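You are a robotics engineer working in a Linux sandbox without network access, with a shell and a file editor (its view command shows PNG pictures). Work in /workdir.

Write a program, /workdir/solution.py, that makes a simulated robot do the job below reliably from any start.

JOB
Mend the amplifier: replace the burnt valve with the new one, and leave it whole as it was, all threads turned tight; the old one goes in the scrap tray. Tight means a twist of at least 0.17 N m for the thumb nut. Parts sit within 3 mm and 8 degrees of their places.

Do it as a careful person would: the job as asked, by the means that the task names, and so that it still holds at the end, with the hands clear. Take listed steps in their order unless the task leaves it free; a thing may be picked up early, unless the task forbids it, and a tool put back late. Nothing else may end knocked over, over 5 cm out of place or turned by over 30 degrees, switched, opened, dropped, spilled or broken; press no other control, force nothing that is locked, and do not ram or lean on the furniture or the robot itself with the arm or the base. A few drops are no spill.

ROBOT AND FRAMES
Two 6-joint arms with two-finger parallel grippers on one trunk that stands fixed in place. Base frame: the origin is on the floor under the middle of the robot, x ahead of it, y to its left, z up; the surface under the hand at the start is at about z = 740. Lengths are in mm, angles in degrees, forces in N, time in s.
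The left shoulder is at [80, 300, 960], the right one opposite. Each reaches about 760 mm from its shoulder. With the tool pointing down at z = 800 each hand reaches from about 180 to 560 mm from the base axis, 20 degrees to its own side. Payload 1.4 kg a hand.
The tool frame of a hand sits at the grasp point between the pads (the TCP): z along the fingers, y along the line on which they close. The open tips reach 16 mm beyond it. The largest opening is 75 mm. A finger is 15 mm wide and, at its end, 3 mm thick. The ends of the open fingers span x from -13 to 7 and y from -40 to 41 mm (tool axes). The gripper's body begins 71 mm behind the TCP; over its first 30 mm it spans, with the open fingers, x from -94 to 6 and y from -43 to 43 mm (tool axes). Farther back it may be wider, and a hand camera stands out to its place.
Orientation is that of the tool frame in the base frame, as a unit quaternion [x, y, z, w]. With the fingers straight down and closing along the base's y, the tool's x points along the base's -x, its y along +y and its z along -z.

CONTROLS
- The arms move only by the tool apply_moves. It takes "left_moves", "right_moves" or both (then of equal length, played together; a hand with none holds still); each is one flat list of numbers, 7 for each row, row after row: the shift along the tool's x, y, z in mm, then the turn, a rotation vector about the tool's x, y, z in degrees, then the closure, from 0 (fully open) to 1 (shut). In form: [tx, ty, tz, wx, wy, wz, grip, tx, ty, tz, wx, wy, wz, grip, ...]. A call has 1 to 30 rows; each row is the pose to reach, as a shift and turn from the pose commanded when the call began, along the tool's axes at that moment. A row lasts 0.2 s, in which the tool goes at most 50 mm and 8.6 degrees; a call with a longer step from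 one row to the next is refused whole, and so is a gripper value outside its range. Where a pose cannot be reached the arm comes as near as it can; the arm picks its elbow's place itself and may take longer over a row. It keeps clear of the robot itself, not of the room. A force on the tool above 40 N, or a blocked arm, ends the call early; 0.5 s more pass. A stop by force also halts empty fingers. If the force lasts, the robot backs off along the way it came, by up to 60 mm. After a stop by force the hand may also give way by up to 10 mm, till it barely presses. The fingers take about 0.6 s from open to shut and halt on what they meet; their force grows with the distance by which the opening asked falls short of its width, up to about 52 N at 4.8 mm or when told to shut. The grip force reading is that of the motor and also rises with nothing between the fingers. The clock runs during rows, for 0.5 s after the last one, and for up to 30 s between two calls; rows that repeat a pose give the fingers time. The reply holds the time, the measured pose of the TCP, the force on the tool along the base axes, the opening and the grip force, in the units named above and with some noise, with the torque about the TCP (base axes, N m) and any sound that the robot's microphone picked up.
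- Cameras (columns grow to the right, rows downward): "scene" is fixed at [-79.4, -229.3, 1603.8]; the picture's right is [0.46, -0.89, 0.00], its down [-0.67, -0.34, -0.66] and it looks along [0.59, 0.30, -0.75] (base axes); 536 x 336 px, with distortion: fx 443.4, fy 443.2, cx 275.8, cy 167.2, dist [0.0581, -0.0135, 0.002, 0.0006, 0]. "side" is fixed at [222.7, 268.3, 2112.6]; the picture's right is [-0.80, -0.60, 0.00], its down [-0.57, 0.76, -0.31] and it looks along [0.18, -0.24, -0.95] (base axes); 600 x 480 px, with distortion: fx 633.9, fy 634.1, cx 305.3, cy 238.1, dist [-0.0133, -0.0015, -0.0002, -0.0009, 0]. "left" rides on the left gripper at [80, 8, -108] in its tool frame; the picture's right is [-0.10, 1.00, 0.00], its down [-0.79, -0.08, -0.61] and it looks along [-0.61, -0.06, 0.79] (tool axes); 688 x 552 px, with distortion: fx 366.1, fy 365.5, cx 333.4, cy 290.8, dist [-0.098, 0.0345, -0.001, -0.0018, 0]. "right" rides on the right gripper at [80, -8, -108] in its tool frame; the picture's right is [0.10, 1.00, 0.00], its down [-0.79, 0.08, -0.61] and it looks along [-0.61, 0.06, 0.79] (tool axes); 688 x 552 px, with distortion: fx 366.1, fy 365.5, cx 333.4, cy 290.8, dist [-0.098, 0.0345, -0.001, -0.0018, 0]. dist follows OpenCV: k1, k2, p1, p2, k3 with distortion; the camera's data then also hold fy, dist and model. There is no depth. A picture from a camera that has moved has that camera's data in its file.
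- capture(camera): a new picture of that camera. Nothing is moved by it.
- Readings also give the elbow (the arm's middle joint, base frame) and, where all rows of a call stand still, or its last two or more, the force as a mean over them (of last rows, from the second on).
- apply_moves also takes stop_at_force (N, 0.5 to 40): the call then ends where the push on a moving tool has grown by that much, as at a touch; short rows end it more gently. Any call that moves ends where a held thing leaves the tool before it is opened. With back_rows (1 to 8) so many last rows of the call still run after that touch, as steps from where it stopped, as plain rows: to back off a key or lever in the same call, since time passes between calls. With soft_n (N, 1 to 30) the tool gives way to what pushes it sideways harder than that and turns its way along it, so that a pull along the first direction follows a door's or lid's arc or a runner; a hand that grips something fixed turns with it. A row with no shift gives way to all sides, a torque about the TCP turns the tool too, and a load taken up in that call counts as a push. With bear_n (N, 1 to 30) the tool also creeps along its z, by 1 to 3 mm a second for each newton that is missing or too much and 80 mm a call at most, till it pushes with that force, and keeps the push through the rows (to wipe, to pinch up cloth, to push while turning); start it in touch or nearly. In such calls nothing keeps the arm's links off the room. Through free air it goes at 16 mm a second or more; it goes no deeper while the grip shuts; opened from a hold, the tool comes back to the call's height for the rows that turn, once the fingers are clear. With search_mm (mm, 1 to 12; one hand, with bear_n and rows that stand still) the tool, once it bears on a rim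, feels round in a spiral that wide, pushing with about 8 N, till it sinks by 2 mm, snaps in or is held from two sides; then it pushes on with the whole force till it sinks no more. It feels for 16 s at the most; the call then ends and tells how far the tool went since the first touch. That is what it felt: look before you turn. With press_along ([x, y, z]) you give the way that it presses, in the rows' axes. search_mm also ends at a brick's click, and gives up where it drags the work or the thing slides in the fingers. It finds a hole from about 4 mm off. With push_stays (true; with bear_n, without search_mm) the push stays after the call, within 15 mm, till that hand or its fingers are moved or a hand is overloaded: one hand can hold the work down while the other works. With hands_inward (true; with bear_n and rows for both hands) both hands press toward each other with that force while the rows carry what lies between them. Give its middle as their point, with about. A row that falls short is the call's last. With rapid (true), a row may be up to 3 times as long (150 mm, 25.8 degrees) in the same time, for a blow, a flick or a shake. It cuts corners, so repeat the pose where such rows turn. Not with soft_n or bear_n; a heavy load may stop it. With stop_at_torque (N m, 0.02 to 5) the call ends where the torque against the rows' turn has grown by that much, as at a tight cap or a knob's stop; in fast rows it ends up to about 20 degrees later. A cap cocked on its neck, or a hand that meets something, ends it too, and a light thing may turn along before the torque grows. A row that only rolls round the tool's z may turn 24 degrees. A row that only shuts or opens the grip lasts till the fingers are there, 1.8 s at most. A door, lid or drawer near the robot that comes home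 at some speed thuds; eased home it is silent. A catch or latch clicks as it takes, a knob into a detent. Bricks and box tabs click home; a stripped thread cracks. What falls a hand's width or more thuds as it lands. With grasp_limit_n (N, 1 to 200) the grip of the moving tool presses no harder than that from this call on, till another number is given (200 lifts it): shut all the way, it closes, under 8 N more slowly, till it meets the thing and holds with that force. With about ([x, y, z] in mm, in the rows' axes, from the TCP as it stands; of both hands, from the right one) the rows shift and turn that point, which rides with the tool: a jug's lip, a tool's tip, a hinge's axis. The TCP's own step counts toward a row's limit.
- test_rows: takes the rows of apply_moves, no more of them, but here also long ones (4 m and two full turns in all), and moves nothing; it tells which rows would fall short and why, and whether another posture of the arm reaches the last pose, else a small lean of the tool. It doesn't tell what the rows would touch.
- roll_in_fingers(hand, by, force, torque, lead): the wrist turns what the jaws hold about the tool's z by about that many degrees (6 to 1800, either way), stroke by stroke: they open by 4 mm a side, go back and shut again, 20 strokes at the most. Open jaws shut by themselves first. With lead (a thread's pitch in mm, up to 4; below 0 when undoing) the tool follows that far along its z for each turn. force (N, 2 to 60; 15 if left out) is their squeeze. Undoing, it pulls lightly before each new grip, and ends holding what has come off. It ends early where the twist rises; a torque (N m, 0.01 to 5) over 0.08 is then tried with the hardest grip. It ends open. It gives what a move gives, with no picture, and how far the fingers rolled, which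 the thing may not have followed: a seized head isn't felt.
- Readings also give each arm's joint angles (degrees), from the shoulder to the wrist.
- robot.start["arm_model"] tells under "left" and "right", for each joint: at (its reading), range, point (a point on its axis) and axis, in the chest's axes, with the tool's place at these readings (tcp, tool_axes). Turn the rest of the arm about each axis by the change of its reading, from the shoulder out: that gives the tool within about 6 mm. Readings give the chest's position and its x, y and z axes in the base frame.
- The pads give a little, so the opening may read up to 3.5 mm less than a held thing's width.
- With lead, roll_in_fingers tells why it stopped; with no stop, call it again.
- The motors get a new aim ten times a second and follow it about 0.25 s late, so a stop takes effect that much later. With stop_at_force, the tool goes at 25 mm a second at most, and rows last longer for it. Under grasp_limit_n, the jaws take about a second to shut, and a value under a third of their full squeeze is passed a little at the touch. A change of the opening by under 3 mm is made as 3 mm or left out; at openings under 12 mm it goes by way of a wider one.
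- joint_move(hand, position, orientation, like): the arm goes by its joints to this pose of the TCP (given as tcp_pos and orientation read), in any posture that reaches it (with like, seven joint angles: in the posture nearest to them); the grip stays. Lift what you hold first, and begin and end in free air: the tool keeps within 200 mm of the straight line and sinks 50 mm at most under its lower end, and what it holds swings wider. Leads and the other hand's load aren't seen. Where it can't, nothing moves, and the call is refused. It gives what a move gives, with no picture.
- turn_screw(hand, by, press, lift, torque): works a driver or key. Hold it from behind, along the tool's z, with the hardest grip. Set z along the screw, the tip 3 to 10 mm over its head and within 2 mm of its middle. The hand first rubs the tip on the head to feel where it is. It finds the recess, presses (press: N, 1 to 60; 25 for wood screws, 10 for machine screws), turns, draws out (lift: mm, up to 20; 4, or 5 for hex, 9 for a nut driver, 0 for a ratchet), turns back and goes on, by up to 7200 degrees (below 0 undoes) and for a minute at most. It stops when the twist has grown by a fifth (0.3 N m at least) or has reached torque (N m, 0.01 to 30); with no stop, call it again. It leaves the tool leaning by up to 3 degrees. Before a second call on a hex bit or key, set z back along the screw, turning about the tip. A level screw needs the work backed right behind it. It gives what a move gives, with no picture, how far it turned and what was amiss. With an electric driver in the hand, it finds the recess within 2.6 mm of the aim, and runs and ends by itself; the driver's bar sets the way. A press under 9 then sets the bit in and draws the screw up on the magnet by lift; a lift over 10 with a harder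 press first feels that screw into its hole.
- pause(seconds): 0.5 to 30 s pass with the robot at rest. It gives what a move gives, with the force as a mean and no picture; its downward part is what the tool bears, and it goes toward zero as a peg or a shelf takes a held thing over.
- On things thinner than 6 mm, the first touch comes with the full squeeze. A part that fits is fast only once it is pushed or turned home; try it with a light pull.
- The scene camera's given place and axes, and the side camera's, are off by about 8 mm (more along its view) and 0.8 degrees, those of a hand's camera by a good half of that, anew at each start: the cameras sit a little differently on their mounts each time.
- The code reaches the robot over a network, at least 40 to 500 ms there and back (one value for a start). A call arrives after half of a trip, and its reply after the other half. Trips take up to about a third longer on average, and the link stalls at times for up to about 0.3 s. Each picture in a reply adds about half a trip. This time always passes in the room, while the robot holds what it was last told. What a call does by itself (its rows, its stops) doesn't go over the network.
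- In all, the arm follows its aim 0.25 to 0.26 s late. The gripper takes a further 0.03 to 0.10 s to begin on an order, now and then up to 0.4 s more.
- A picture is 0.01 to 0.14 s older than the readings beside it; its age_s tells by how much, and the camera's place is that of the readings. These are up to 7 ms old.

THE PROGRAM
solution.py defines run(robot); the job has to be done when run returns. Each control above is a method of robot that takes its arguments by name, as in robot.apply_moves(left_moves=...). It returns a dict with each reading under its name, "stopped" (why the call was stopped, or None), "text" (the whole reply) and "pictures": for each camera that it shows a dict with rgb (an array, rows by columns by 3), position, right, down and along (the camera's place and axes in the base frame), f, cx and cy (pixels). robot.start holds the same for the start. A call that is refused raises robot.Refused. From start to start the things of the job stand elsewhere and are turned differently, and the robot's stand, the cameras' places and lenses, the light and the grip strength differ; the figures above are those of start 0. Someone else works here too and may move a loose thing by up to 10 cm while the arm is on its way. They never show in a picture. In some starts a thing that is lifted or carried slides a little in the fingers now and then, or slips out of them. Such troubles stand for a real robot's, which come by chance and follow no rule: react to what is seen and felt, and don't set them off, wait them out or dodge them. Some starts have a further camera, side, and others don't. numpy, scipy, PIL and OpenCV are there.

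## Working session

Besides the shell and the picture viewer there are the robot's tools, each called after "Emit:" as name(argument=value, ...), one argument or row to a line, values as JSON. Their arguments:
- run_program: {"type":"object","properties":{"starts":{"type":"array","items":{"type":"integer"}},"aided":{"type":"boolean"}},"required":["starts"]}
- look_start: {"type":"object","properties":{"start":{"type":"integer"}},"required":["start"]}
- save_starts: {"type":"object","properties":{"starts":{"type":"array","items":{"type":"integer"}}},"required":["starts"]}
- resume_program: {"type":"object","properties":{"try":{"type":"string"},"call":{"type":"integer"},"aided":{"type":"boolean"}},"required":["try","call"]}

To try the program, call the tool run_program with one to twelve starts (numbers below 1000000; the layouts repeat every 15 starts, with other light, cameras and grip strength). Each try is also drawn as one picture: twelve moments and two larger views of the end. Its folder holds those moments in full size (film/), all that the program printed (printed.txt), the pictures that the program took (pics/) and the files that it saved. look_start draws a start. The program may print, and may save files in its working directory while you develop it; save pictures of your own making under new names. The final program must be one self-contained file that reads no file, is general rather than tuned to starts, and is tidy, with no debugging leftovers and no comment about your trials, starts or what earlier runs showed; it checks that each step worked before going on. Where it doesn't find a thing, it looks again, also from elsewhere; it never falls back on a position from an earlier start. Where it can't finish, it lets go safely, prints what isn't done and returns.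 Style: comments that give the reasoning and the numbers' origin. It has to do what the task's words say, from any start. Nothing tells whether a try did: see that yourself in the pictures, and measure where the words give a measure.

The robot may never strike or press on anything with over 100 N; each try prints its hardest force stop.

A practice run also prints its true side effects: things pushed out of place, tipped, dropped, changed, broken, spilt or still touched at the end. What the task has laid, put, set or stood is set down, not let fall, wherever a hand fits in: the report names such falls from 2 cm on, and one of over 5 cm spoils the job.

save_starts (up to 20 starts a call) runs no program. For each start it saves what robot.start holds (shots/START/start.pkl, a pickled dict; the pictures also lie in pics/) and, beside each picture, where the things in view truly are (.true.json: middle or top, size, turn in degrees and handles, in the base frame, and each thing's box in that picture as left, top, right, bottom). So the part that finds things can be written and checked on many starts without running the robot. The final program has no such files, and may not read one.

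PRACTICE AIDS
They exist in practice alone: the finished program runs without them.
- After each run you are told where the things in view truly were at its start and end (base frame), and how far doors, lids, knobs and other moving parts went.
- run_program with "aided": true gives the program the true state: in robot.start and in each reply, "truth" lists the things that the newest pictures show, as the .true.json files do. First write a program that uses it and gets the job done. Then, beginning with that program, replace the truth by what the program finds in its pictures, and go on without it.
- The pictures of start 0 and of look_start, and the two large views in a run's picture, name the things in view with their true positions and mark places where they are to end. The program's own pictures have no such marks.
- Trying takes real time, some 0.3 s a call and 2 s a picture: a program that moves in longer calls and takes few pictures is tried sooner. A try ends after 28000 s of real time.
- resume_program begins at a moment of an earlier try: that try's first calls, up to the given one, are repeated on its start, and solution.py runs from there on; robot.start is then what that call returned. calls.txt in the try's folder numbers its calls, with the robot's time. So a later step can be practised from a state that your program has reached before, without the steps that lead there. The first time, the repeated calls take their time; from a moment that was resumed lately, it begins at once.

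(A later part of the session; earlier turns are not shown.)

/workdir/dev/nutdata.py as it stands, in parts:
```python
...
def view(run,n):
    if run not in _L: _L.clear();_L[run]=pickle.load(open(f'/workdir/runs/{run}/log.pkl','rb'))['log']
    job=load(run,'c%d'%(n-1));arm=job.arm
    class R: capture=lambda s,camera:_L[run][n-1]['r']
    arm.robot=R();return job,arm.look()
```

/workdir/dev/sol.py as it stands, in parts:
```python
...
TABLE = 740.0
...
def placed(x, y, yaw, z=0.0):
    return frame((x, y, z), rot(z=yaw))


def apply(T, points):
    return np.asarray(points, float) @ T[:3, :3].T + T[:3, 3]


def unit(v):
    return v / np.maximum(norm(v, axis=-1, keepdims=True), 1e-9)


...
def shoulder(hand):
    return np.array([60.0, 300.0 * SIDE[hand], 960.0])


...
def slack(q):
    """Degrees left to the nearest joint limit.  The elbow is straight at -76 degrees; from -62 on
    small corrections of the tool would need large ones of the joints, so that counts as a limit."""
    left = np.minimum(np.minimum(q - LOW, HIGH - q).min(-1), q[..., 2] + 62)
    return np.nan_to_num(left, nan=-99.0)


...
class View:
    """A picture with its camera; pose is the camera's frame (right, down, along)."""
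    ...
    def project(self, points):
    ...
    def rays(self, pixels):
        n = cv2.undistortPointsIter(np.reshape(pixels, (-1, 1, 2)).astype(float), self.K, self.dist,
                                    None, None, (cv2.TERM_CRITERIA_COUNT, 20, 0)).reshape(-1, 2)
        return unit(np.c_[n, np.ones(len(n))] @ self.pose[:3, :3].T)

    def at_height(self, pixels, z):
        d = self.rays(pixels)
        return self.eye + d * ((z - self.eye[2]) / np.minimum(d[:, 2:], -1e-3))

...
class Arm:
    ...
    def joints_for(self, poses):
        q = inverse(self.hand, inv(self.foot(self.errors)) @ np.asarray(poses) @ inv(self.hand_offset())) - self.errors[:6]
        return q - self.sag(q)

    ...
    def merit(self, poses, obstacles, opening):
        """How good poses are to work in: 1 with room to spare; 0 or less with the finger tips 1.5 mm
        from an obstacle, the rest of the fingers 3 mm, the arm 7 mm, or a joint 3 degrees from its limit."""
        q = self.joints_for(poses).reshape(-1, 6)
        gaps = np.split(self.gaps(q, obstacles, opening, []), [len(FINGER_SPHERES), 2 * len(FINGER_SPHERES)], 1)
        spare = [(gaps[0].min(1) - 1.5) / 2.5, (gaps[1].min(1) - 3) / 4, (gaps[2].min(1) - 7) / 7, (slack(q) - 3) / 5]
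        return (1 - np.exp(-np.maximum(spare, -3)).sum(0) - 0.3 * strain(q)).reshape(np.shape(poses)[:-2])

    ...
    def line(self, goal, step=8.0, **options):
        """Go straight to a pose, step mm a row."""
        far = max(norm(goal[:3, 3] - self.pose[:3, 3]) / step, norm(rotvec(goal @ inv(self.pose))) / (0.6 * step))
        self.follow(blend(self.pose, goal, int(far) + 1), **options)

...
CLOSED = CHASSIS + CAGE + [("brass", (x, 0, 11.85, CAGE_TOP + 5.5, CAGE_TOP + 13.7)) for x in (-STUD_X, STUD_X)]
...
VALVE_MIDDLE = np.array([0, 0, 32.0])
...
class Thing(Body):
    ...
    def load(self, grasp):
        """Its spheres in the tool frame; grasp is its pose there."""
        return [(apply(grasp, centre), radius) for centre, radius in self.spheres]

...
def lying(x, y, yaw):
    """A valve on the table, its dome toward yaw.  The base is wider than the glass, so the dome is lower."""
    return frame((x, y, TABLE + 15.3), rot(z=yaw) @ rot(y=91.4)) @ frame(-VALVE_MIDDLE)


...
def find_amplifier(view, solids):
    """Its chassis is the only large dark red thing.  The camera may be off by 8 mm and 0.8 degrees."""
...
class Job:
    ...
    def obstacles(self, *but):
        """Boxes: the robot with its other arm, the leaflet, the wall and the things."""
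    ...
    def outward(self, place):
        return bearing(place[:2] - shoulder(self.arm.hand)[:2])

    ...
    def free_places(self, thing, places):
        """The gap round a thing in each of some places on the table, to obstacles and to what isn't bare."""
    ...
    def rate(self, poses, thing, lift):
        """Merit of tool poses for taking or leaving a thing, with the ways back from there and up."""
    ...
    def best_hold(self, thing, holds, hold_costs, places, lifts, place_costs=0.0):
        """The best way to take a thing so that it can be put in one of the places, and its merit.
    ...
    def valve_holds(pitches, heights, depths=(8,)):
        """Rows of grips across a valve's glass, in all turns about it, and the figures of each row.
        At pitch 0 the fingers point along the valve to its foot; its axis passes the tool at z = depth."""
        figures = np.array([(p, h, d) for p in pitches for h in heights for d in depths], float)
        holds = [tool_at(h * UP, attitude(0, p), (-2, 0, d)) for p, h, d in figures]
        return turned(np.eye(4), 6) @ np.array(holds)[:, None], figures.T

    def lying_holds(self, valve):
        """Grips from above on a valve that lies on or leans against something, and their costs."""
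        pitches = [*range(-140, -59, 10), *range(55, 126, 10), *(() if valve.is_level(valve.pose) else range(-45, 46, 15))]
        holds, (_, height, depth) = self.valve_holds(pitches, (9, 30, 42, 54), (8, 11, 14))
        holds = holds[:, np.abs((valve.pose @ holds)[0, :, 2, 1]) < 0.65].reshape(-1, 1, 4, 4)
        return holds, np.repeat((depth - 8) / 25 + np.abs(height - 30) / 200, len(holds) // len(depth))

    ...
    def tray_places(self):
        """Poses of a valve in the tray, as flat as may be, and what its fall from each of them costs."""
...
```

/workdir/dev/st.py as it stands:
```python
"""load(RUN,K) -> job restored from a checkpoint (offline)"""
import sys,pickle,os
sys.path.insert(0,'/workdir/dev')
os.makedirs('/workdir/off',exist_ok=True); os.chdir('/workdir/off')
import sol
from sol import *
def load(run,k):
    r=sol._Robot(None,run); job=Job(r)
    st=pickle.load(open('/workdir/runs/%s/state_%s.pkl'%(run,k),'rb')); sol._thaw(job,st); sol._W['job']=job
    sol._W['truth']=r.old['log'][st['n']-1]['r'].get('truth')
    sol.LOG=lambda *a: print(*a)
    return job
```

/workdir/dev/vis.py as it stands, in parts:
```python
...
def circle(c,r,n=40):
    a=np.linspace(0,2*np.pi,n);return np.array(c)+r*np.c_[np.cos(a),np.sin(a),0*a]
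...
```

```bash
cd /workdir; cat > dev/upmap.py <<'E'
import sys,time
from st import *
import sol
job=load(sys.argv[1],sys.argv[2]); sol.LOG=lambda *a:None
S=1.4
im=np.full((int(560*S),int(860*S),3),255,np.uint8)
P=lambda x,y:(int((x+420)*S),int((230-y)*S))
for g,b in zip(job.ground,job.bare):
    if b: cv2.circle(im,P(*g[:2]),3,(190,220,240),-1)
for pose,box in job.obstacles(job.new):
    c=apply(inv(job.room)@pose,[(box[i],box[j],0) for i,j in((0,2),(1,2),(1,3),(0,3))])
    cv2.polylines(im,[np.int32([P(*p[:2]) for p in c])],True,(0,0,0))
sh=apply(inv(job.room),shoulder(job.arm.hand)); cv2.circle(im,P(*sh[:2]),8,(0,0,255),-1); print(sh)
valve=job.new
out=job.outward(job.amp[:,3])
places=np.array([lying(*apply(job.room,(x,y,0))[:2],out+yaw) for x in range(-360,400,30) for y in range(-280,190,30) for yaw in range(0,360,20)])
t=time.time()
gaps=job.free_places(valve,places)
for pitch,col in((59,(0,150,0)),(-52,(200,0,0))):
    up=job.valve_holds([pitch],[54])[0][0]
    m=job.rate(places@up[(places[0]@up)[:,2,2].argmin()],valve,30)
    for pl,mm,g in zip(places,m,gaps):
        if mm>0.4:
            a=apply(inv(job.room)@pl,[VALVE_MIDDLE,VALVE_MIDDLE+(0,0,12)])
            cv2.line(im,P(*a[0,:2]),P(*a[1,:2]),col if g>25 else tuple(np.int32(0.3*np.array(col)+170).tolist()),2 if g>25 else 1)
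print(time.time()-t)
cv2.imwrite('/workdir/v/a.png',im)
E
cd dev; python3 upmap.py 046_start86 c458
```

```text
[ 333.28 -147.95  960.  ]
0.8169345855712891
```

View /workdir/v/a.png

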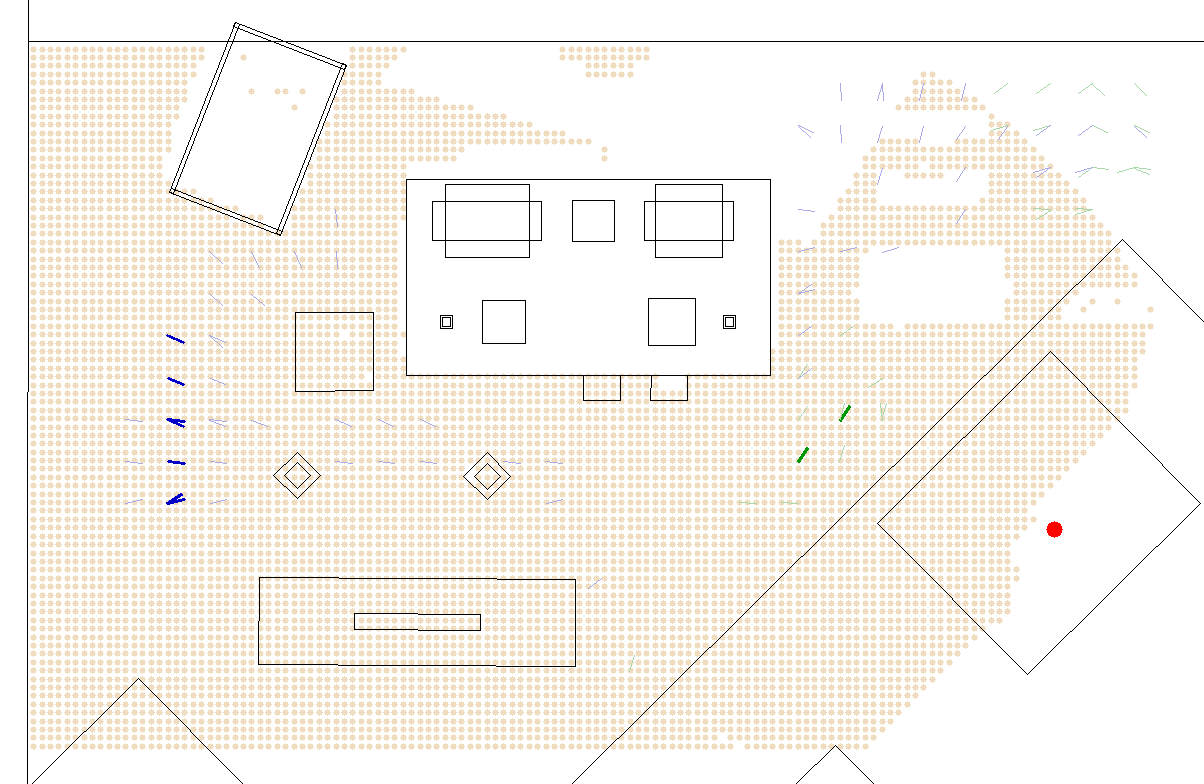

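```bash
cd /workdir; python3 - <<'E'
import json,glob,numpy as np
for s in range(15):
    T={}
    for f in glob.glob('shots/%d/pics/*.true.json'%s):
        d=json.load(open(f))
        for t in (d if isinstance(d,list) else d.get('things',[])):
            T[t['name']]=t
    if s==0:
        for k,t in T.items(): print(k,{a:b for a,b in t.items() if a not in('name','box')})
    break
E
ls shots/0/pics; grep -n "TROUBLE\|EXP\|retrieved\|hold" runs/046_start76/log.txt | cut -c1-200 | head -30
```

```text
valve cage {'centre': [425.0, -170.0, 860.0], 'size': [226.0, 62.0, 128.0], 'yaw': -135.0, 'tilt': 0, 'foot_top_z': [796.0, 924.0], 'handles': [[425.0, -170.0, 918.0]]}
preamp valve {'centre': [467.0, -128.0, 821.0], 'size': [32.0, 32.0, 72.0], 'yaw': -135.0, 'tilt': 0, 'foot_top_z': [785.0, 857.0]}
new valve {'centre': [414.0, -79.0, 755.0], 'size': [32.0, 32.0, 92.0], 'yaw': 144.0, 'tilt': 92, 'foot_top_z': [735.0, 775.0]}
rectifier valve {'centre': [383.0, -213.0, 826.0], 'size': [32.0, 32.0, 82.0], 'yaw': -135.0, 'tilt': 0, 'foot_top_z': [785.0, 867.0]}
thumb nut {'centre': [354.0, -242.0, 897.0], 'size': [24.0, 23.0, 14.0], 'yaw': -135.0, 'tilt': 0, 'foot_top_z': [890.0, 904.0]}
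burnt valve {'centre': [425.0, -170.0, 831.0], 'size': [32.0, 32.0, 92.0], 'yaw': -135.0, 'tilt': 0, 'foot_top_z': [785.0, 877.0]}
amp scrap {'top': [660.0, -9.0, 744.0], 'size': [79.0, 124.0], 'yaw': 168.0}
amplifier chassis {'centre': [448.0, -193.0, 822.0], 'size': [260.0, 140.0, 165.0], 'yaw': -135.0, 'tilt': 0, 'foot_top_z': [740.0, 905.0]}
amplifier tone knob {'centre': [352.0, -180.0, 775.0], 'moves': 'turns', 'axis': [0.71, -0.71, 0.0], 'pivot': [357.0, -184.0, 775.0], 'now': -135.0, 'shut_open': [-135.0, 135.0]}
red bar magnet {'centre': [319.0, -401.0, 752.0], 'size': [72.0, 12.0, 6.0], 'yaw': -135.0, 'tilt': 0, 'foot_top_z': [749.0, 755.0]}
blue bar magnet {'centre': [349.0, -431.0, 752.0], 'size': [72.0, 12.0, 6.0], 'yaw': -135.0, 'tilt': 0, 'foot_top_z': [749.0, 755.0]}
brass base plate {'centre': [270.0, -352.0, 760.0], 'size': [114.0, 50.0, 16.0], 'yaw': -135.0, 'tilt': 0, 'foot_top_z': [752.0, 768.0]}
amplifier volume knob {'centre': [386.0, -146.0, 775.0], 'moves': 'turns', 'axis': [0.71, -0.71, 0.0], 'pivot': [390.0, -150.0, 775.0], 'now': -135.0, 'shut_open': [-135.0, 135.0]}
bass pickup cover {'centre': [395.0, -482.0, 750.0], 'size': [91.0, 48.0, 21.0], 'yaw': -135.0, 'tilt': 0, 'foot_top_z': [740.0, 761.0]}
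cream bobbin {'centre': [163.0, -441.0, 746.0], 'size': [86.0, 21.0, 12.0], 'yaw': -135.0, 'tilt': 0, 'foot_top_z': [740.0, 752.0]}
000_left.json
000_left.png
000_left.true.json
000_right.json
000_right.png
000_right.true.json
000_scene.json
000_scene.png
000_scene.true.json
000_side.json
000_side.png
000_side.true.json
32:[37 83s]   hold new valve -9.0 False
33:[39 87s]   hold new valve 0.74 (array([-10.94,  -2.32,  30.06]), array([0.96, 0.2 , 0.17]))
44:[59 121s]   hold new valve 0.87 (array([-8.1 ,  0.  , 55.57]), array([ 0.91,  0.  , -0.42]))
104:[209 479s]   retrieved nut [-147.83 -110.67  750.5 ] off [ 0.7 -0.8  0. ] z 747 tilt 0/0.0 yaw -23/0
150:[307 802s]   retrieved nut [ -72.7  -110.94  750.5 ] off [ 1.  -0.8  0. ] z 747 tilt 0/0.0 yaw -125/0
153:[309 813s]   hold cage 0.5 (array([  3.93,  -0.86, 922.88]), array([-0.34,  0.16, -0.93]))
166:[330 853s] EXP will drop after 315.12
168:[333 864s]   hold burnt valve 0.17 (array([-0.31, -2.93, 63.7 ]), array([ 0.06,  0.57, -0.82]))
178:[348 900s] EXP drops burnt valve [-90.61 103.26 926.07]
181:[351 904s] EXP fell [(array([-111.,  163.,  755.]), 92)]
182:[351 904s] TROUBLE dropped on purpose ['scrap_valve', 'set_down', 'travel', 'travel', 'run_joints', '_dropping_send']
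205:[365 949s]   retrieved burnt valve [-115.48  164.72  754.85] off [-4.1 -2.2  0.1] z 755 tilt 92/90.7 yaw 118/-151
207:[367 954s]   hold burnt valve -9.0 False
208:[367 954s] TROUBLE no grip on the burnt valve ['scrap_valve', 'fetch']
231:[378 983s]   retrieved burnt valve [-116.34  165.51  754.99] off [-5.3 -2.2  0. ] z 755 tilt 92/90.7 yaw 118/-154
233:[380 988s]   hold burnt valve -9.0 False
234:[380 988s] TROUBLE no grip on the burnt valve ['scrap_valve', 'fetch']
257:[392 1018s]   retrieved burnt valve [-116.19  165.03  754.75] off [-4.8 -2.5  0.2] z 755 tilt 92/90.5 yaw 118/-156
259:[394 1022s]   hold burnt valve -9.0 False
260:[394 1022s] TROUBLE no grip on the burnt valve ['scrap_valve', 'fetch']
283:[407 1058s]   retrieved burnt valve [-112.96  163.62  757.46] off [-1.6 -1.2 -2.5] z 755 tilt 92/89.4 yaw 118/26
285:[409 1063s]   hold burnt valve -9.0 False
286:[409 1063s] TROUBLE no grip on the burnt valve ['scrap_valve', 'fetch']
309:[421 1092s]   retrieved burnt valve [-116.33  165.15  753.75] off [-5.  -2.5  1.2] z 755 tilt 92/90.4 yaw 118/-148
311:[423 1096s]   hold burnt valve -9.0 False
312:[423 1096s] TROUBLE no grip on the burnt valve ['scrap_valve', 'fetch']
314:[423 1096s] EXP will drop after 325.8
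```

```bash
cd /workdir; cat dev/mont.py; python3 - <<'E'
import cv2,numpy as np,glob
ims=[cv2.resize(cv2.imread('shots/%d/pics/000_scene.png'%s),(536,336)) for s in (0,1,2,3,5,7)]
cv2.imwrite('v/a.png',np.vstack([np.hstack(ims[:3]),np.hstack(ims[3:])]))
E
cat dev/pics.py; grep -n capture runs/046_start76/calls.txt | sed -n 40,60p
```

```text
import sys,cv2,numpy as np
def mont(files,out,cols,scale=1.0,crop=None):
    ims=[]
    for f in files:
        im=cv2.imread(f) if isinstance(f,str) else f
        if crop: im=im[crop[1]:crop[3],crop[0]:crop[2]]
        if scale!=1: im=cv2.resize(im,None,fx=scale,fy=scale,interpolation=cv2.INTER_CUBIC if scale>1 else cv2.INTER_AREA)
        im=im.copy()
        if isinstance(f,str): cv2.putText(im,f[-34:],(3,12),0,0.4,(0,255,255),1)
        ims.append(im)
    h=max(i.shape[0] for i in ims);w=max(i.shape[1] for i in ims)
    rows=(len(ims)+cols-1)//cols
    M=np.zeros((rows*h,cols*w,3),np.uint8)
    for k,i in enumerate(ims): M[k//cols*h:k//cols*h+i.shape[0],k%cols*w:k%cols*w+i.shape[1]]=i
    cv2.imwrite(out,M)
if __name__=='__main__':
    mont(sys.argv[4:],sys.argv[1],int(sys.argv[2]),float(sys.argv[3]))
"""pics.py RUN n n n -> v/a.png of capture calls"""
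import pickle,cv2,sys,numpy as np
L=pickle.load(open('/workdir/runs/%s/log.pkl'%sys.argv[1],'rb'))['log']
ims=[list(L[int(n)-1]['r']['pictures'].values())[0]['rgb'][...,::-1] for n in sys.argv[2:]]
ims+=[ims[0]*0]*(-len(ims)%3)
im=np.vstack([np.hstack(ims[i:i+3]) for i in range(0,len(ims),3)])
cv2.imwrite('/workdir/v/a.png',cv2.resize(im,None,fx=.55,fy=.55,interpolation=cv2.INTER_AREA))
307:307 802.7 s capture
309:309 813.4 s capture
313:313 821.1 s capture
322:322 841.4 s capture
330:330 853.4 s capture
333:333 864.5 s capture
337:337 874.5 s capture
345:345 886.6 s capture
359:359 919.4 s capture
360:360 919.6 s capture
363:363 924.4 s capture
365:365 949.1 s capture
367:367 953.8 s capture
373:373 963.3 s capture
374:374 963.5 s capture
376:376 966.6 s capture
378:378 982.8 s capture
380:380 987.9 s capture
386:386 996.7 s capture
387:387 996.9 s capture
390:390 1005.3 s capture
```

View /workdir/v/a.png

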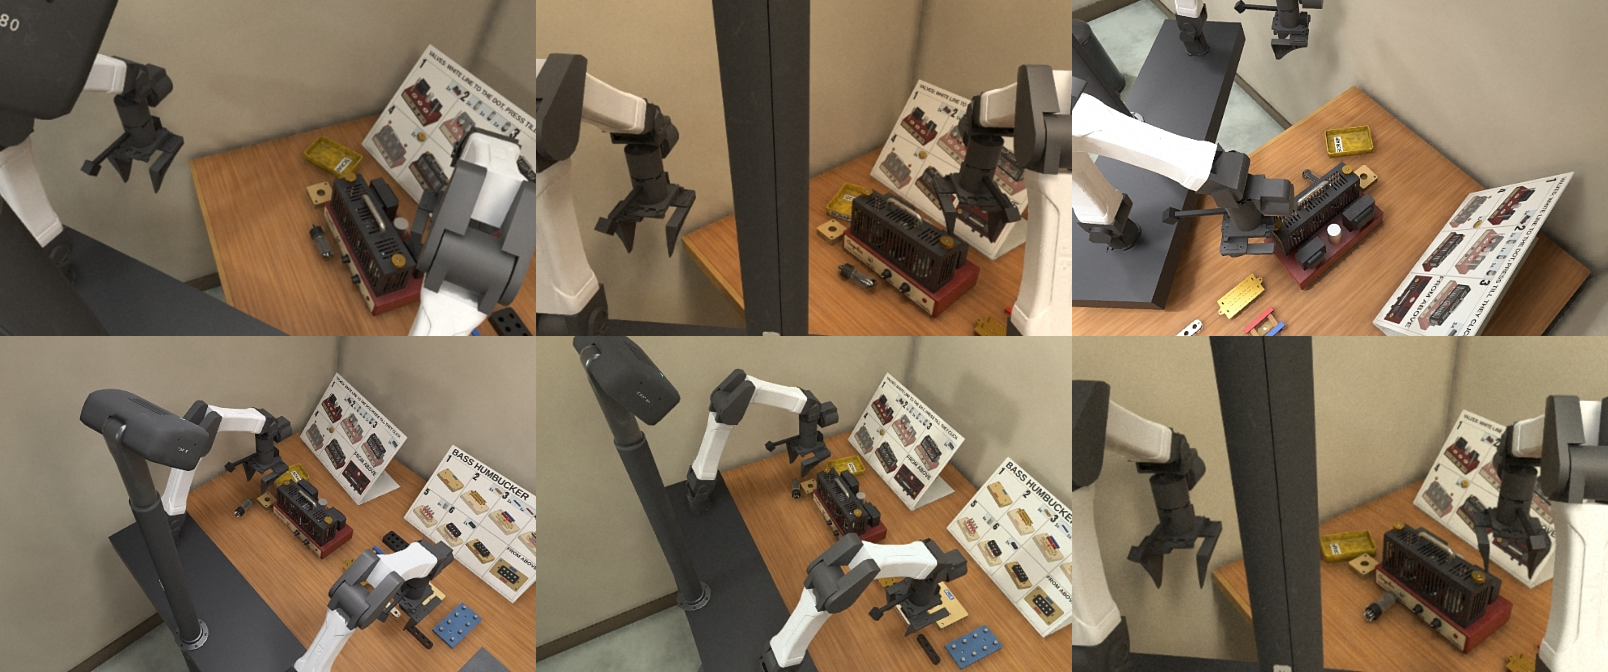

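```bash
cd /workdir; cat dev/nutdata.py; cat > dev/leaf.py <<'E'
import sys
from st import *
import sol
from nutdata import view
ims=[]
for a in sys.argv[1:]:
    run,n=a.split(':')
    job,v=view(run,int(n))
    im=np.ascontiguousarray(v.rgb[...,::-1])
    for y,c in((200,(0,0,255)),(225,(0,255,0)),(250,(255,0,0))):
        p=v.project(apply(job.room,[(x,y,TABLE) for x in range(-300,301,20)]))
        for q in p:
            if abs(q).max()<2000: cv2.circle(im,tuple(np.int32(q).tolist()),2,c,-1)
    ims.append(im)
ims+=[ims[0]*0]*(-len(ims)%3)
im=np.vstack([np.hstack(ims[i:i+3]) for i in range(0,len(ims),3)])
cv2.imwrite('/workdir/v/a.png',cv2.resize(im,None,fx=.7,fy=.7,interpolation=cv2.INTER_AREA))
E
cd dev; python3 leaf.py 046_start76:363 046_start76:365 046_start76:367 046_start76:376 046_start76:378 046_start76:345 | tail -3
```

```text
from st import *
S=[('039_start49',(226,228),(-185,-121,750),46),('039_start47',(161,163),(-91,-48,752),90),('039_start45',(164,168),(184,-201,752),90),('039_start46',(247,249),(-152,-104,750),0),('039_start51',(429,431),(-86,-103,750),0),('038_start14',(423,425),(-162,-166,750),0),('038_start22',(402,404),(28,-134,750),0)]
_L={}
def view(run,n):
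    if run not in _L: _L.clear();_L[run]=pickle.load(open(f'/workdir/runs/{run}/log.pkl','rb'))['log']
    job=load(run,'c%d'%(n-1));arm=job.arm
    class R: capture=lambda s,camera:_L[run][n-1]['r']
    arm.robot=R();return job,arm.look()
```

View /workdir/v/a.png

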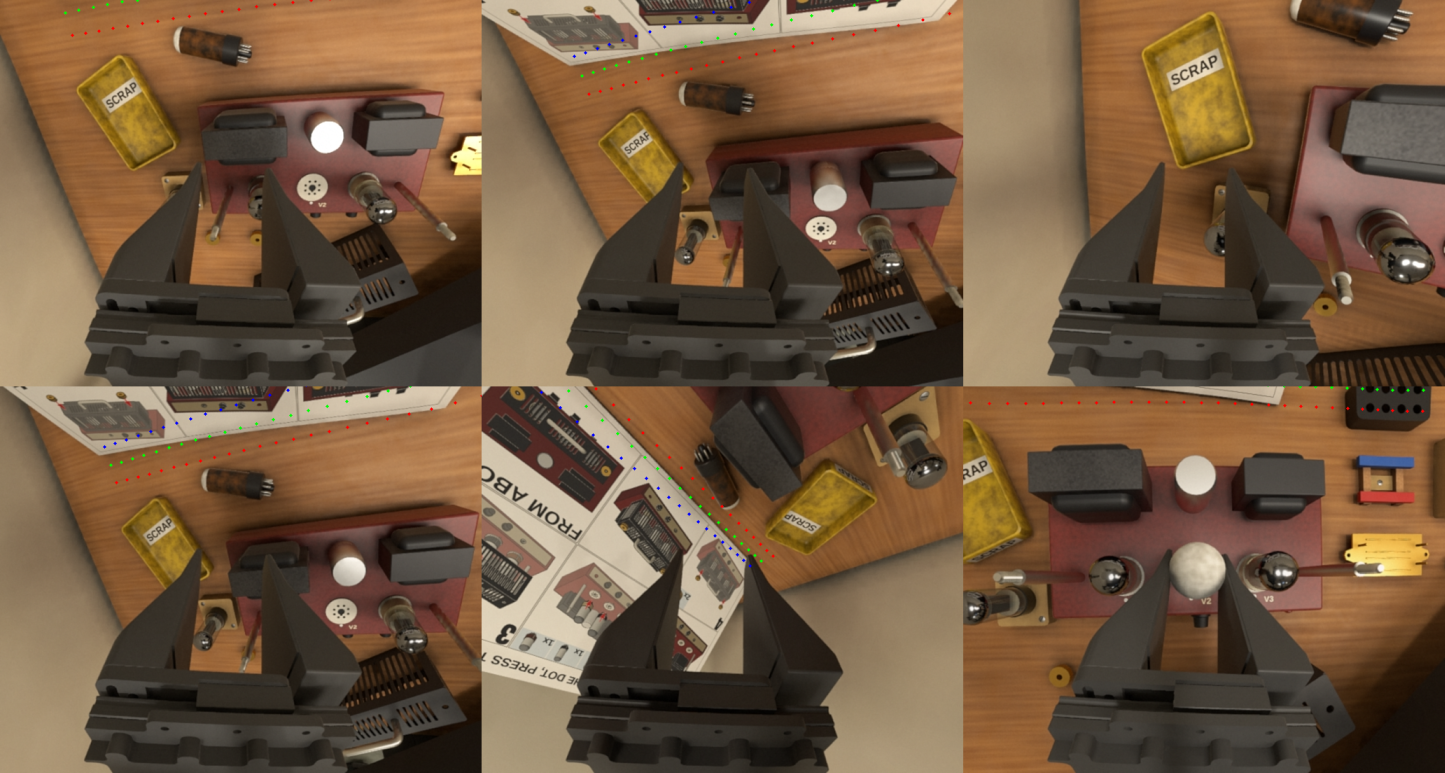

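```bash
cd /workdir/dev; cat > t.py <<'E'
from st import *
import sol
job=load('046_start76','c366'); 
valve=job.old
print(valve in job.things, job.lost, apply(inv(job.amp),apply(valve.pose,valve.middle)), inv(job.amp)[:3,:3]@valve.pose[:3,2])
holds,costs=job.lying_holds(valve)
poses=valve.pose@holds
q=job.arm.joints_for(poses).reshape(-1,6)
print('slack',np.sort(slack(q))[::-1][:10])
ob=job.obstacles(valve)
for name,o in (('all',ob),('noleaf',ob[:4]+ob[5:]),('none',[])):
    m=job.arm.merit(poses,o,36).ravel(); i=m.argmax(); print(name,m[i],q[i].round(),poses[i,0,:3,2],(m>-1).sum())
m=job.rate(poses,valve,30); print(m.max())
print(job.best_hold(valve,holds,costs,*job.tray_places()[:1],(30,30),job.tray_places()[1]))
E
python3 t.py
```

```text
True None [-115.48  164.72  754.85] [-0.96  0.29 -0.01]
slack [65.31 65.04 64.75 64.65 64.14 63.97 63.32 62.67 62.   60.98]
all -1.214503879817023 [ 15.  69. -41.  34. -11. -16.] [ 0.5  -0.05 -0.87] 0
noleaf 0.7848703732311039 [  5.  69. -40.  33.  21.  -9.] [ 0.42  0.42 -0.81] 100
none 0.9860931720405092 [  8.  62. -29.  35.   7. -14.] [ 0.36  0.19 -0.91] 231
-1.214503879817023
  hold burnt valve -9.0 False
(-9.0, None)
```

```bash
cd /workdir/dev; cat > t.py <<'E'
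from st import *
import sol
from nutdata import view
job,v=view('046_start76',365)
px=(np.array([(573,65),(948,20),(482,8)])-(482,0))/.7
a,b=v.at_height(px[:2],TABLE); r=v.rays(px[2:])[0]
n=unit(b-a); t=((a-v.eye)@n)/(r@n); p=v.eye+t*r
A=apply(inv(job.room),[a,b,p]); print(A, np.degrees(np.arctan2(norm((A[2]-A[0])[:2]),A[2,2]-A[0,2])))
import pickle
for s,px in ((2,[(1374,322),(1466,187),(1574,173)]),(3,[(360,503),(297,451),(404,437)]),(5,[(909,519),(843,443),(963,435)]),(0,[])):
    if not px: continue
    st=pickle.load(open('/workdir/shots/%d/start.pkl'%s,'rb'))
    v=View(st['pictures']['scene']); k=(0,1,2,3,5,7).index(s)
    px=(np.array(px)-(536*(k%3),336*(k//3)))*(v.width/536,v.height/336)
    a,b=v.at_height(px[:2],TABLE); r=v.rays(px[2:])[0]
    if s==2: a,b=b,a
    n=unit(b-a); t=((a-v.eye)@n)/(r@n); p=v.eye+t*r
    x,y,yaw,_=find_amplifier(v,CLOSED)
    A=apply(inv(placed(x,y,yaw)),[a,b,p]); print(s,A.round().tolist(), np.degrees(np.arctan2(norm((A[2]-A[0])[:2]),A[2,2]-A[0,2])))
E
python3 t.py | grep -v search
```

```text
[[-308.23  241.04  740.  ]
 [ 119.75  195.43  740.  ]
 [-302.23  297.34  833.02]] 31.32618607110651
2 [[-378.0, 180.0, 740.0], [52.0, 261.0, 740.0], [-411.0, 352.0, 979.0]] 36.321409306408675
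3 [[43.0, 232.0, 740.0], [-306.0, 232.0, 740.0], [42.0, 395.0, 964.0]] 35.92200854280361
5 [[94.0, 221.0, 740.0], [-347.0, 204.0, 740.0], [88.0, 349.0, 1060.0]] 21.866611691023795
```

```bash
cd /workdir; for r in 046_start75 046_start87 046_start85 039_start49; do echo $r; grep -n "EXP drops cage" -A42 runs/$r/log.txt | grep -v "match\|settle" | cut -c1-150 | head -40; done
```

```text
046_start75
182:[303 837s] EXP drops cage [-17.95 -40.29 999.36]
183-[304 838s] EVENT fell valve cage [ 398. -131.  979.] [ 316.  -114.8  783. ] 87
184-[306 842s] EXP fell [(array([  29., -110.,  783.]), 87)]
185-[306 842s] TROUBLE dropped on purpose ['park_cage', 'carry_cage', 'line', 'follow', 'run_joints', '_dropping_send']
186-[314 856s]    weigh [  86. -132.  825.] 1 True 0.23 0.67
187-[314 856s]    weigh [ -19. -124.  834.] 1 True 0.16 0.71
188-[314 856s]    weigh [ -49. -113.  836.] 0 True 0.17 0.63
189-[314 856s]    weigh [ -18. -120.  834.] 1 True 0.16 0.7
190-[314 856s]    weigh [  52. -139.  826.] 1 True 0.23 0.75
191-[314 856s]    weigh [  31. -120.  831.] 4 False 0.29 0.83
192-[314 856s]    weigh [  10. -138.  830.] 6 False 0.28 0.84
193-[314 856s]    weigh [  18. -140.  829.] 5 False 0.32 0.85
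194-[314 856s]    weigh [   3. -136.  831.] 9 False 0.26 0.79
195-[314 856s]    weigh [   6. -122.  832.] 13 False 0.13 0.78
196-[314 856s]    weigh [  54. -125.  827.] 17 False 0.17 0.78
197-[314 856s]    weigh [  12. -130.  830.] 4 False 0.28 0.83
198-[314 856s]    weigh [  16. -150.  827.] 25 False 0.12 0.83
199-[314 856s]    weigh [ -0.   0. 886.] 0 True 0.03 0.17
200-[316 877s]    weigh [  21. -141.  824.] 4 True 0.29 0.62
201-[316 877s]    weigh [  35. -121.  826.] 3 True 0.15 0.66
202-[316 877s]    weigh [  13. -138.  825.] 6 False 0.21 0.62
203-[316 877s]    weigh [  15. -130.  825.] 4 True 0.24 0.66
204-[316 877s]    weigh [   6. -136.  827.] 10 False 0.16 0.66
205-[316 877s]   retrieved cage [  20.65 -140.99  824.06] off [ 14.8 -27.8 -21.1] z 783 tilt 87/4.2 yaw -147/-147
206-[316 877s] STEP 7 scrapping the burnt valve call 316 real 484.83
207-[318 885s]   tray 650.24 -12.21 [130.13  85.43] 78.28 10933.73
208-[318 885s]   hold burnt valve 0.51 (array([-0.16, -1.56, 54.1 ]), array([ 0.04,  0.42, -0.91]))
211-[326 903s]   grip burnt valve 27.7
212-[327 905s]   pull 4 [ 0.83 -0.11  1.56 -0.04 -0.25 -0.  ] [0.8, -0.5, -9.8] 27.7 off [-0.4  0.2 -1.8] z 831 tilt 0/0.2 yaw -135/-135
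213-[328 907s]   TEXT apply_moves ['heard: pop']
214-[328 907s]   pull 7 [14.24 -1.6  26.9  -1.05 -3.84 -0.12] [-0.1, 0.3, -2.7] 27.7 off [-0.8 -1.  -1.1] z 857 tilt 3/3.9 yaw -135/-135
216-[330 909s]   truth off [-0.1  0.2 -0.1] z 865 tilt 1/0.3 yaw -135/-134
217-[330 909s]   tray place 75.0 [  0.    -5.09 768.25]
219-[333 920s]   truth off [-1.5  0.5 -0.2] z 803 tilt 75/75.0 yaw 178/176
221-[337 929s]   lower [-1.37 -0.34 -2.09  0.27  0.53 -0.02] [-6.7, -2.5, 5.4] off [-1.6 -0.2  0.9] z 767 tilt 75/75.2 yaw 178/176
222-[340 934s]   scrapped off [-0.6 -0.2 -7.1] z 759 tilt 93/75.2 yaw 158/176
223-[342 937s]   tray 652.13 -10.73 [130.81  85.17] 78.26 11016.96
224-[343 937s]   tray filled 0.25 7797
046_start87
205:[501 1467s] EXP drops cage [ -27.53 -152.39  991.42]
206-[502 1468s]   TEXT apply_moves ['heard: thud']
207-[502 1468s] EVENT fell valve cage [264.  209.4 971. ] [300.7 231.8 771. ] 90
208-[504 1472s] EXP fell [(array([ -49., -116.,  771.]), 90)]
209-[504 1472s] TROUBLE dropped on purpose ['park_cage', 'line', 'follow', 'run_joints', '_dropping_send']
210-[511 1483s]    weigh [ -45. -125.  822.] 1 True 0.3 0.65
211-[511 1483s]    weigh [ -50. -145.  821.] 0 True 0.3 0.73
212-[511 1483s]    weigh [  27. -166.  822.] 1 True 0.19 0.63
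213-[511 1483s]    weigh [ -43. -147.  821.] 0 True 0.28 0.71
214-[511 1483s]    weigh [ -81. -136.  822.] 0 True 0.26 0.57
215-[511 1483s]    weigh [ -49. -146.  816.] 46 False 0.13 0.56
216-[511 1483s]    weigh [ -41. -113.  819.] 32 False 0.15 0.63
217-[511 1483s]    weigh [ -53. -160.  816.] 30 False 0.13 0.67
218-[511 1483s]    weigh [  44. -166.  823.] 11 False 0.15 0.58
219-[511 1483s]    weigh [   2. -133.  816.] 33 False 0.09 0.71
220-[511 1483s]    weigh [   1. -165.  818.] 47 False 0.11 0.59
221-[511 1483s]    weigh [ -16. -168.  819.] 47 False 0.08 0.65
222-[511 1483s]    weigh [ -66. -140.  822.] 5 False 0.27 0.65
223-[511 1483s]    weigh [ -0.   0. 887.] 0 True 0.01 0.06
224-[514 1496s]    weigh [ -48. -128.  816.] 1 True 0.2 0.54
225-[514 1496s]    weigh [ -54. -147.  816.] 1 True 0.24 0.59
226-[514 1496s]    weigh [ -46. -149.  816.] 1 True 0.16 0.59
227-[514 1496s]    weigh [ -69. -142.  817.] 3 False 0.24 0.52
228-[514 1496s]   retrieved cage [ -53.68 -146.74  815.74] off [ 30.6  -4.8 -24.7] z 771 tilt 90/1.1 yaw -106/-105
229-[514 1496s] STEP 7 scrapping the burnt valve call 514 real 895.4
230-[516 1503s]   tray 551.89 411.48 [129.38  85.02] 5.6 10815.52
231-[516 1503s]   hold burnt valve 0.43 (array([-0.1 ,  0.09, 64.25]), array([ 0.19, -0.17, -0.97]))
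234-[525 1522s]   grip burnt valve 27.8
235-[526 1524s]   TEXT apply_moves ['heard: pop']
236-[526 1524s]   pull 4 [-0.2  -0.91  9.52 -0.36 -0.21  0.03] [0.5, 0.1, -2.7] 27.8 off [ 1.1  0.9 -1.4] z 840 tilt 0/0.3 yaw -90/-89
238-[528 1527s]   truth off [ 0.5 -0.2 -1.3] z 861 tilt 0/0.4 yaw -90/-89
239-[528 1527s]   tray place 65.0 [ -2.16  -6.66 772.57]
241-[531 1539s]   truth off [ 0.4 -1.2 -0.6] z 803 tilt 65/64.7 yaw -147/-146
243-[534 1546s]   lower [-1.38 -0.34 -1.98  0.03  0.   -0.02] [0.4, 0.2, 4.6] off [ 0.8 -1.4  0.4] z 771 tilt 65/65.0 yaw -146/-145
244-[537 1551s]   scrapped off [  3.7   2.6 -11.6] z 759 tilt 93/65.0 yaw -108/-145
245-[540 1557s]   tray 551.82 411.59 [129.01  84.49] 5.87 10709.49
246-[541 1557s]   tray filled 0.26 7797
247-[541 1557s] STEP 8 fitting the new valve call 541 real 923.97
046_start85
149:[280 746s] EXP drops cage [ -6.45 -20.2  998.18]
150-[281 748s]   TEXT apply_moves ['heard: thud']
151-[281 748s] EVENT fell valve cage [ 413.8 -148.   978. ] [ 418.8 -152.   869. ] 24
152-[283 750s] EXP fell [(array([ -6., -14., 869.]), 24)]
153-[283 750s] TROUBLE dropped on purpose ['park_cage', 'carry_cage', 'line', 'follow', 'run_joints', '_dropping_send']
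154-[290 761s]    weigh [-24. -24. 957.] 0 True 0.04 0.63
155-[290 761s]    weigh [-40. -20. 960.] 0 True 0.04 0.6
156-[290 761s]    weigh [-40.  51. 942.] 0 True 0.05 0.59
157-[290 761s]    weigh [-23.  52. 954.] 0 True 0.04 0.58
158-[290 761s]    weigh [-11. -20. 972.] 0 True 0.05 0.63
159-[290 761s]    weigh [ -7. -50. 912.] 75 False 0.1 0.63
160-[290 761s]    weigh [  2.  -7. 875.] 165 False 0.18 0.71
161-[290 761s]    weigh [-13. -19. 891.] 37 False 0.11 0.61
162-[290 761s]    weigh [ 16.  32. 917.] 72 False 0.07 0.72
163-[290 761s]    weigh [ 23. -12. 882.] 166 False 0.17 0.61
164-[290 761s]    weigh [ -6. -10. 899.] 44 False 0.1 0.62
165-[290 761s]    weigh [-23. -42. 881.] 150 False 0.07 0.6
166-[290 761s]    weigh [ 57. -29. 887.] 168 False 0.11 0.53
167-[290 761s]    weigh [ -5.  -7. 889.] 3 True 0.18 0.87
168-[292 772s]    weigh [-32. -16. 957.] 0 True 0.1 0.7
169-[292 772s]    weigh [-37. -19. 957.] 0 True 0.04 0.63
170-[292 772s]    weigh [ -9. -16. 959.] 0 True 0.11 0.72
171-[292 772s]    weigh [-32. -16. 957.] 0 True 0.11 0.7
172-[292 772s]    weigh [-34.  -7. 954.] 0 True 0.03 0.65
173-[292 772s]    weigh [ 61.  -1. 849.] 166 False 0.32 0.61
174-[292 772s]    weigh [-33.  52. 886.] 121 False 0.12 0.55
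175-[292 772s]    weigh [-27.  -0. 875.] 157 False 0.43 0.72
176-[292 772s]    weigh [ -6.   3. 909.] 70 False 0.13 0.55
177-[292 772s]    weigh [-32. -16. 953.] 21 False 0.12 0.6
178-[292 772s]    weigh [-41. -15. 885.] 180 False 0.24 0.66
179-[292 772s]    weigh [-32.   4. 882.] 165 False 0.26 0.64
180-[292 772s]    weigh [ 30. -21. 909.] 33 False 0.15 0.67
181-[292 772s]    weigh [ -6.  -6. 890.] 3 True 0.14 0.87
182-[294 784s]    weigh [-26.  -2. 872.] 157 False 0.19 0.61
183-[294 784s]    weigh [ 61.  -2. 847.] 167 False 0.02 0.57
184-[294 784s]    weigh [-30.   4. 881.] 164 False 0.06 0.58
185-[296 788s]    weigh [  1.   6. 889.] 1 True 0.14 0.41
186-[299 798s]    weigh [ -1.  -3. 881.] 1 True 0.03 0.04
187-[302 807s]    weigh [ -8.  39. 941.] 0 True 0.11 0.63
188-[302 807s]    weigh [ -9.  55. 942.] 0 True 0.09 0.56
039_start49
163:[254 639s] EXP drops cage [  23.38 -155.63  986.41]
164-[255 640s]   TEXT apply_moves ['heard: thud']
165-[255 640s] EVENT fell valve cage [321.9 209.3 967. ] [233.  204.7 771. ] 90
166-[257 643s] EXP fell [(array([  27., -244.,  771.]), 90)]
167-[257 643s] TROUBLE dropped on purpose ['park_cage', 'line', 'follow', 'run_joints', '_dropping_send']
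168-[263 650s]    weigh [ -10. -232.  822.] 0 True 0.26 0.69
169-[263 650s]    weigh [  31. -214.  822.] 1 True 0.26 0.64
170-[263 650s]    weigh [ -34. -231.  822.] 0 True 0.29 0.68
171-[263 650s]    weigh [ -33. -210.  822.] 1 True 0.24 0.67
172-[263 650s]    weigh [  -2. -233.  821.] 0 True 0.28 0.68
173-[263 650s]    weigh [ -24. -206.  818.] 47 False 0.12 0.68
174-[263 650s]    weigh [ -11. -246.  818.] 43 False 0.1 0.67
175-[263 650s]    weigh [ -49. -202.  819.] 50 False 0.12 0.64
176-[263 650s]    weigh [ -42. -218.  818.] 35 False 0.13 0.63
177-[263 650s]    weigh [   6. -247.  817.] 41 False 0.1 0.65
178-[263 650s]    weigh [  -1. -216.  818.] 38 False 0.12 0.64
179-[263 650s]    weigh [  31. -200.  819.] 45 False 0.15 0.6
180-[263 650s]    weigh [ -52. -263.  775.] 106 False 0.17 0.66
181-[263 650s]    weigh [ -0.   0. 885.] 0 True 0.04 0.26
182-[264 662s]   TEXT apply_moves ["left hand out of reach, approached as far as the arm can: row 5 (row 5: the arm would meet the robot's body; short
183-[264 662s] TROUBLE the arm stopped: out of reach ['regain', '_marked_retrieve', 'retrieve', 'look_for', 'view_of', 'travel', 'travel', 'run_joints
184-[270 672s]    weigh [  32. -209.  821.] 0 True 0.3 0.8
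185-[270 672s]    weigh [   7. -229.  820.] 0 True 0.24 0.68
186-[270 672s]    weigh [  80. -211.  822.] 0 True 0.2 0.68
187-[270 672s]    weigh [ -33. -226.  821.] 1 True 0.26 0.55
188-[270 672s]    weigh [  80. -211.  822.] 0 True 0.2 0.68
189-[270 672s]    weigh [  21. -242.  814.] 35 False 0.13 0.68
190-[270 672s]    weigh [  32. -208.  821.] 29 False 0.22 0.77
191-[270 672s]    weigh [  -1. -242.  816.] 30 False 0.15 0.68
192-[270 672s]    weigh [  55. -209.  816.] 30 False 0.21 0.74
193-[270 672s]    weigh [  30. -250.  820.] 33 False 0.06 0.67
194-[270 672s]    weigh [  68. -262.  774.] 95 False 0.22 0.6
195-[270 672s]    weigh [   0. -219.  819.] 43 False 0.12 0.67
196-[270 672s]    weigh [  38. -242.  817.] 28 False 0.15 0.76
197-[270 672s]    weigh [  0.  -0. 885.] 1 True 0.02 0.06
198-[272 689s]    weigh [  29. -209.  818.] 1 True 0.07 0.4
199-[274 692s]    weigh [  14. -226.  822.] 1 True 0.27 0.65
200-[274 692s]    weigh [   7. -204.  823.] 1 True 0.34 0.74
201-[274 692s]    weigh [  -1. -204.  823.] 1 True 0.3 0.73
202-[274 692s]    weigh [   7. -204.  823.] 1 True 0.34 0.73
```

```bash
cd /workdir; python3 - <<'E'
import pickle,cv2,numpy as np
ims=[]
for run,ns in (('046_start75',(314,316)),('046_start87',(511,514)),('046_start85',(290,292,294)),('039_start49',(263,270))):
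    L=pickle.load(open('runs/%s/log.pkl'%run,'rb'))['log']
    ims+=[list(L[n-1]['r']['pictures'].values())[0]['rgb'][...,::-1] for n in ns]
im=np.vstack([np.hstack(ims[i:i+3]) for i in range(0,len(ims),3)])
cv2.imwrite('v/a.png',cv2.resize(im,None,fx=.75,fy=.75,interpolation=cv2.INTER_AREA))
E
```

```text
(no output)
```

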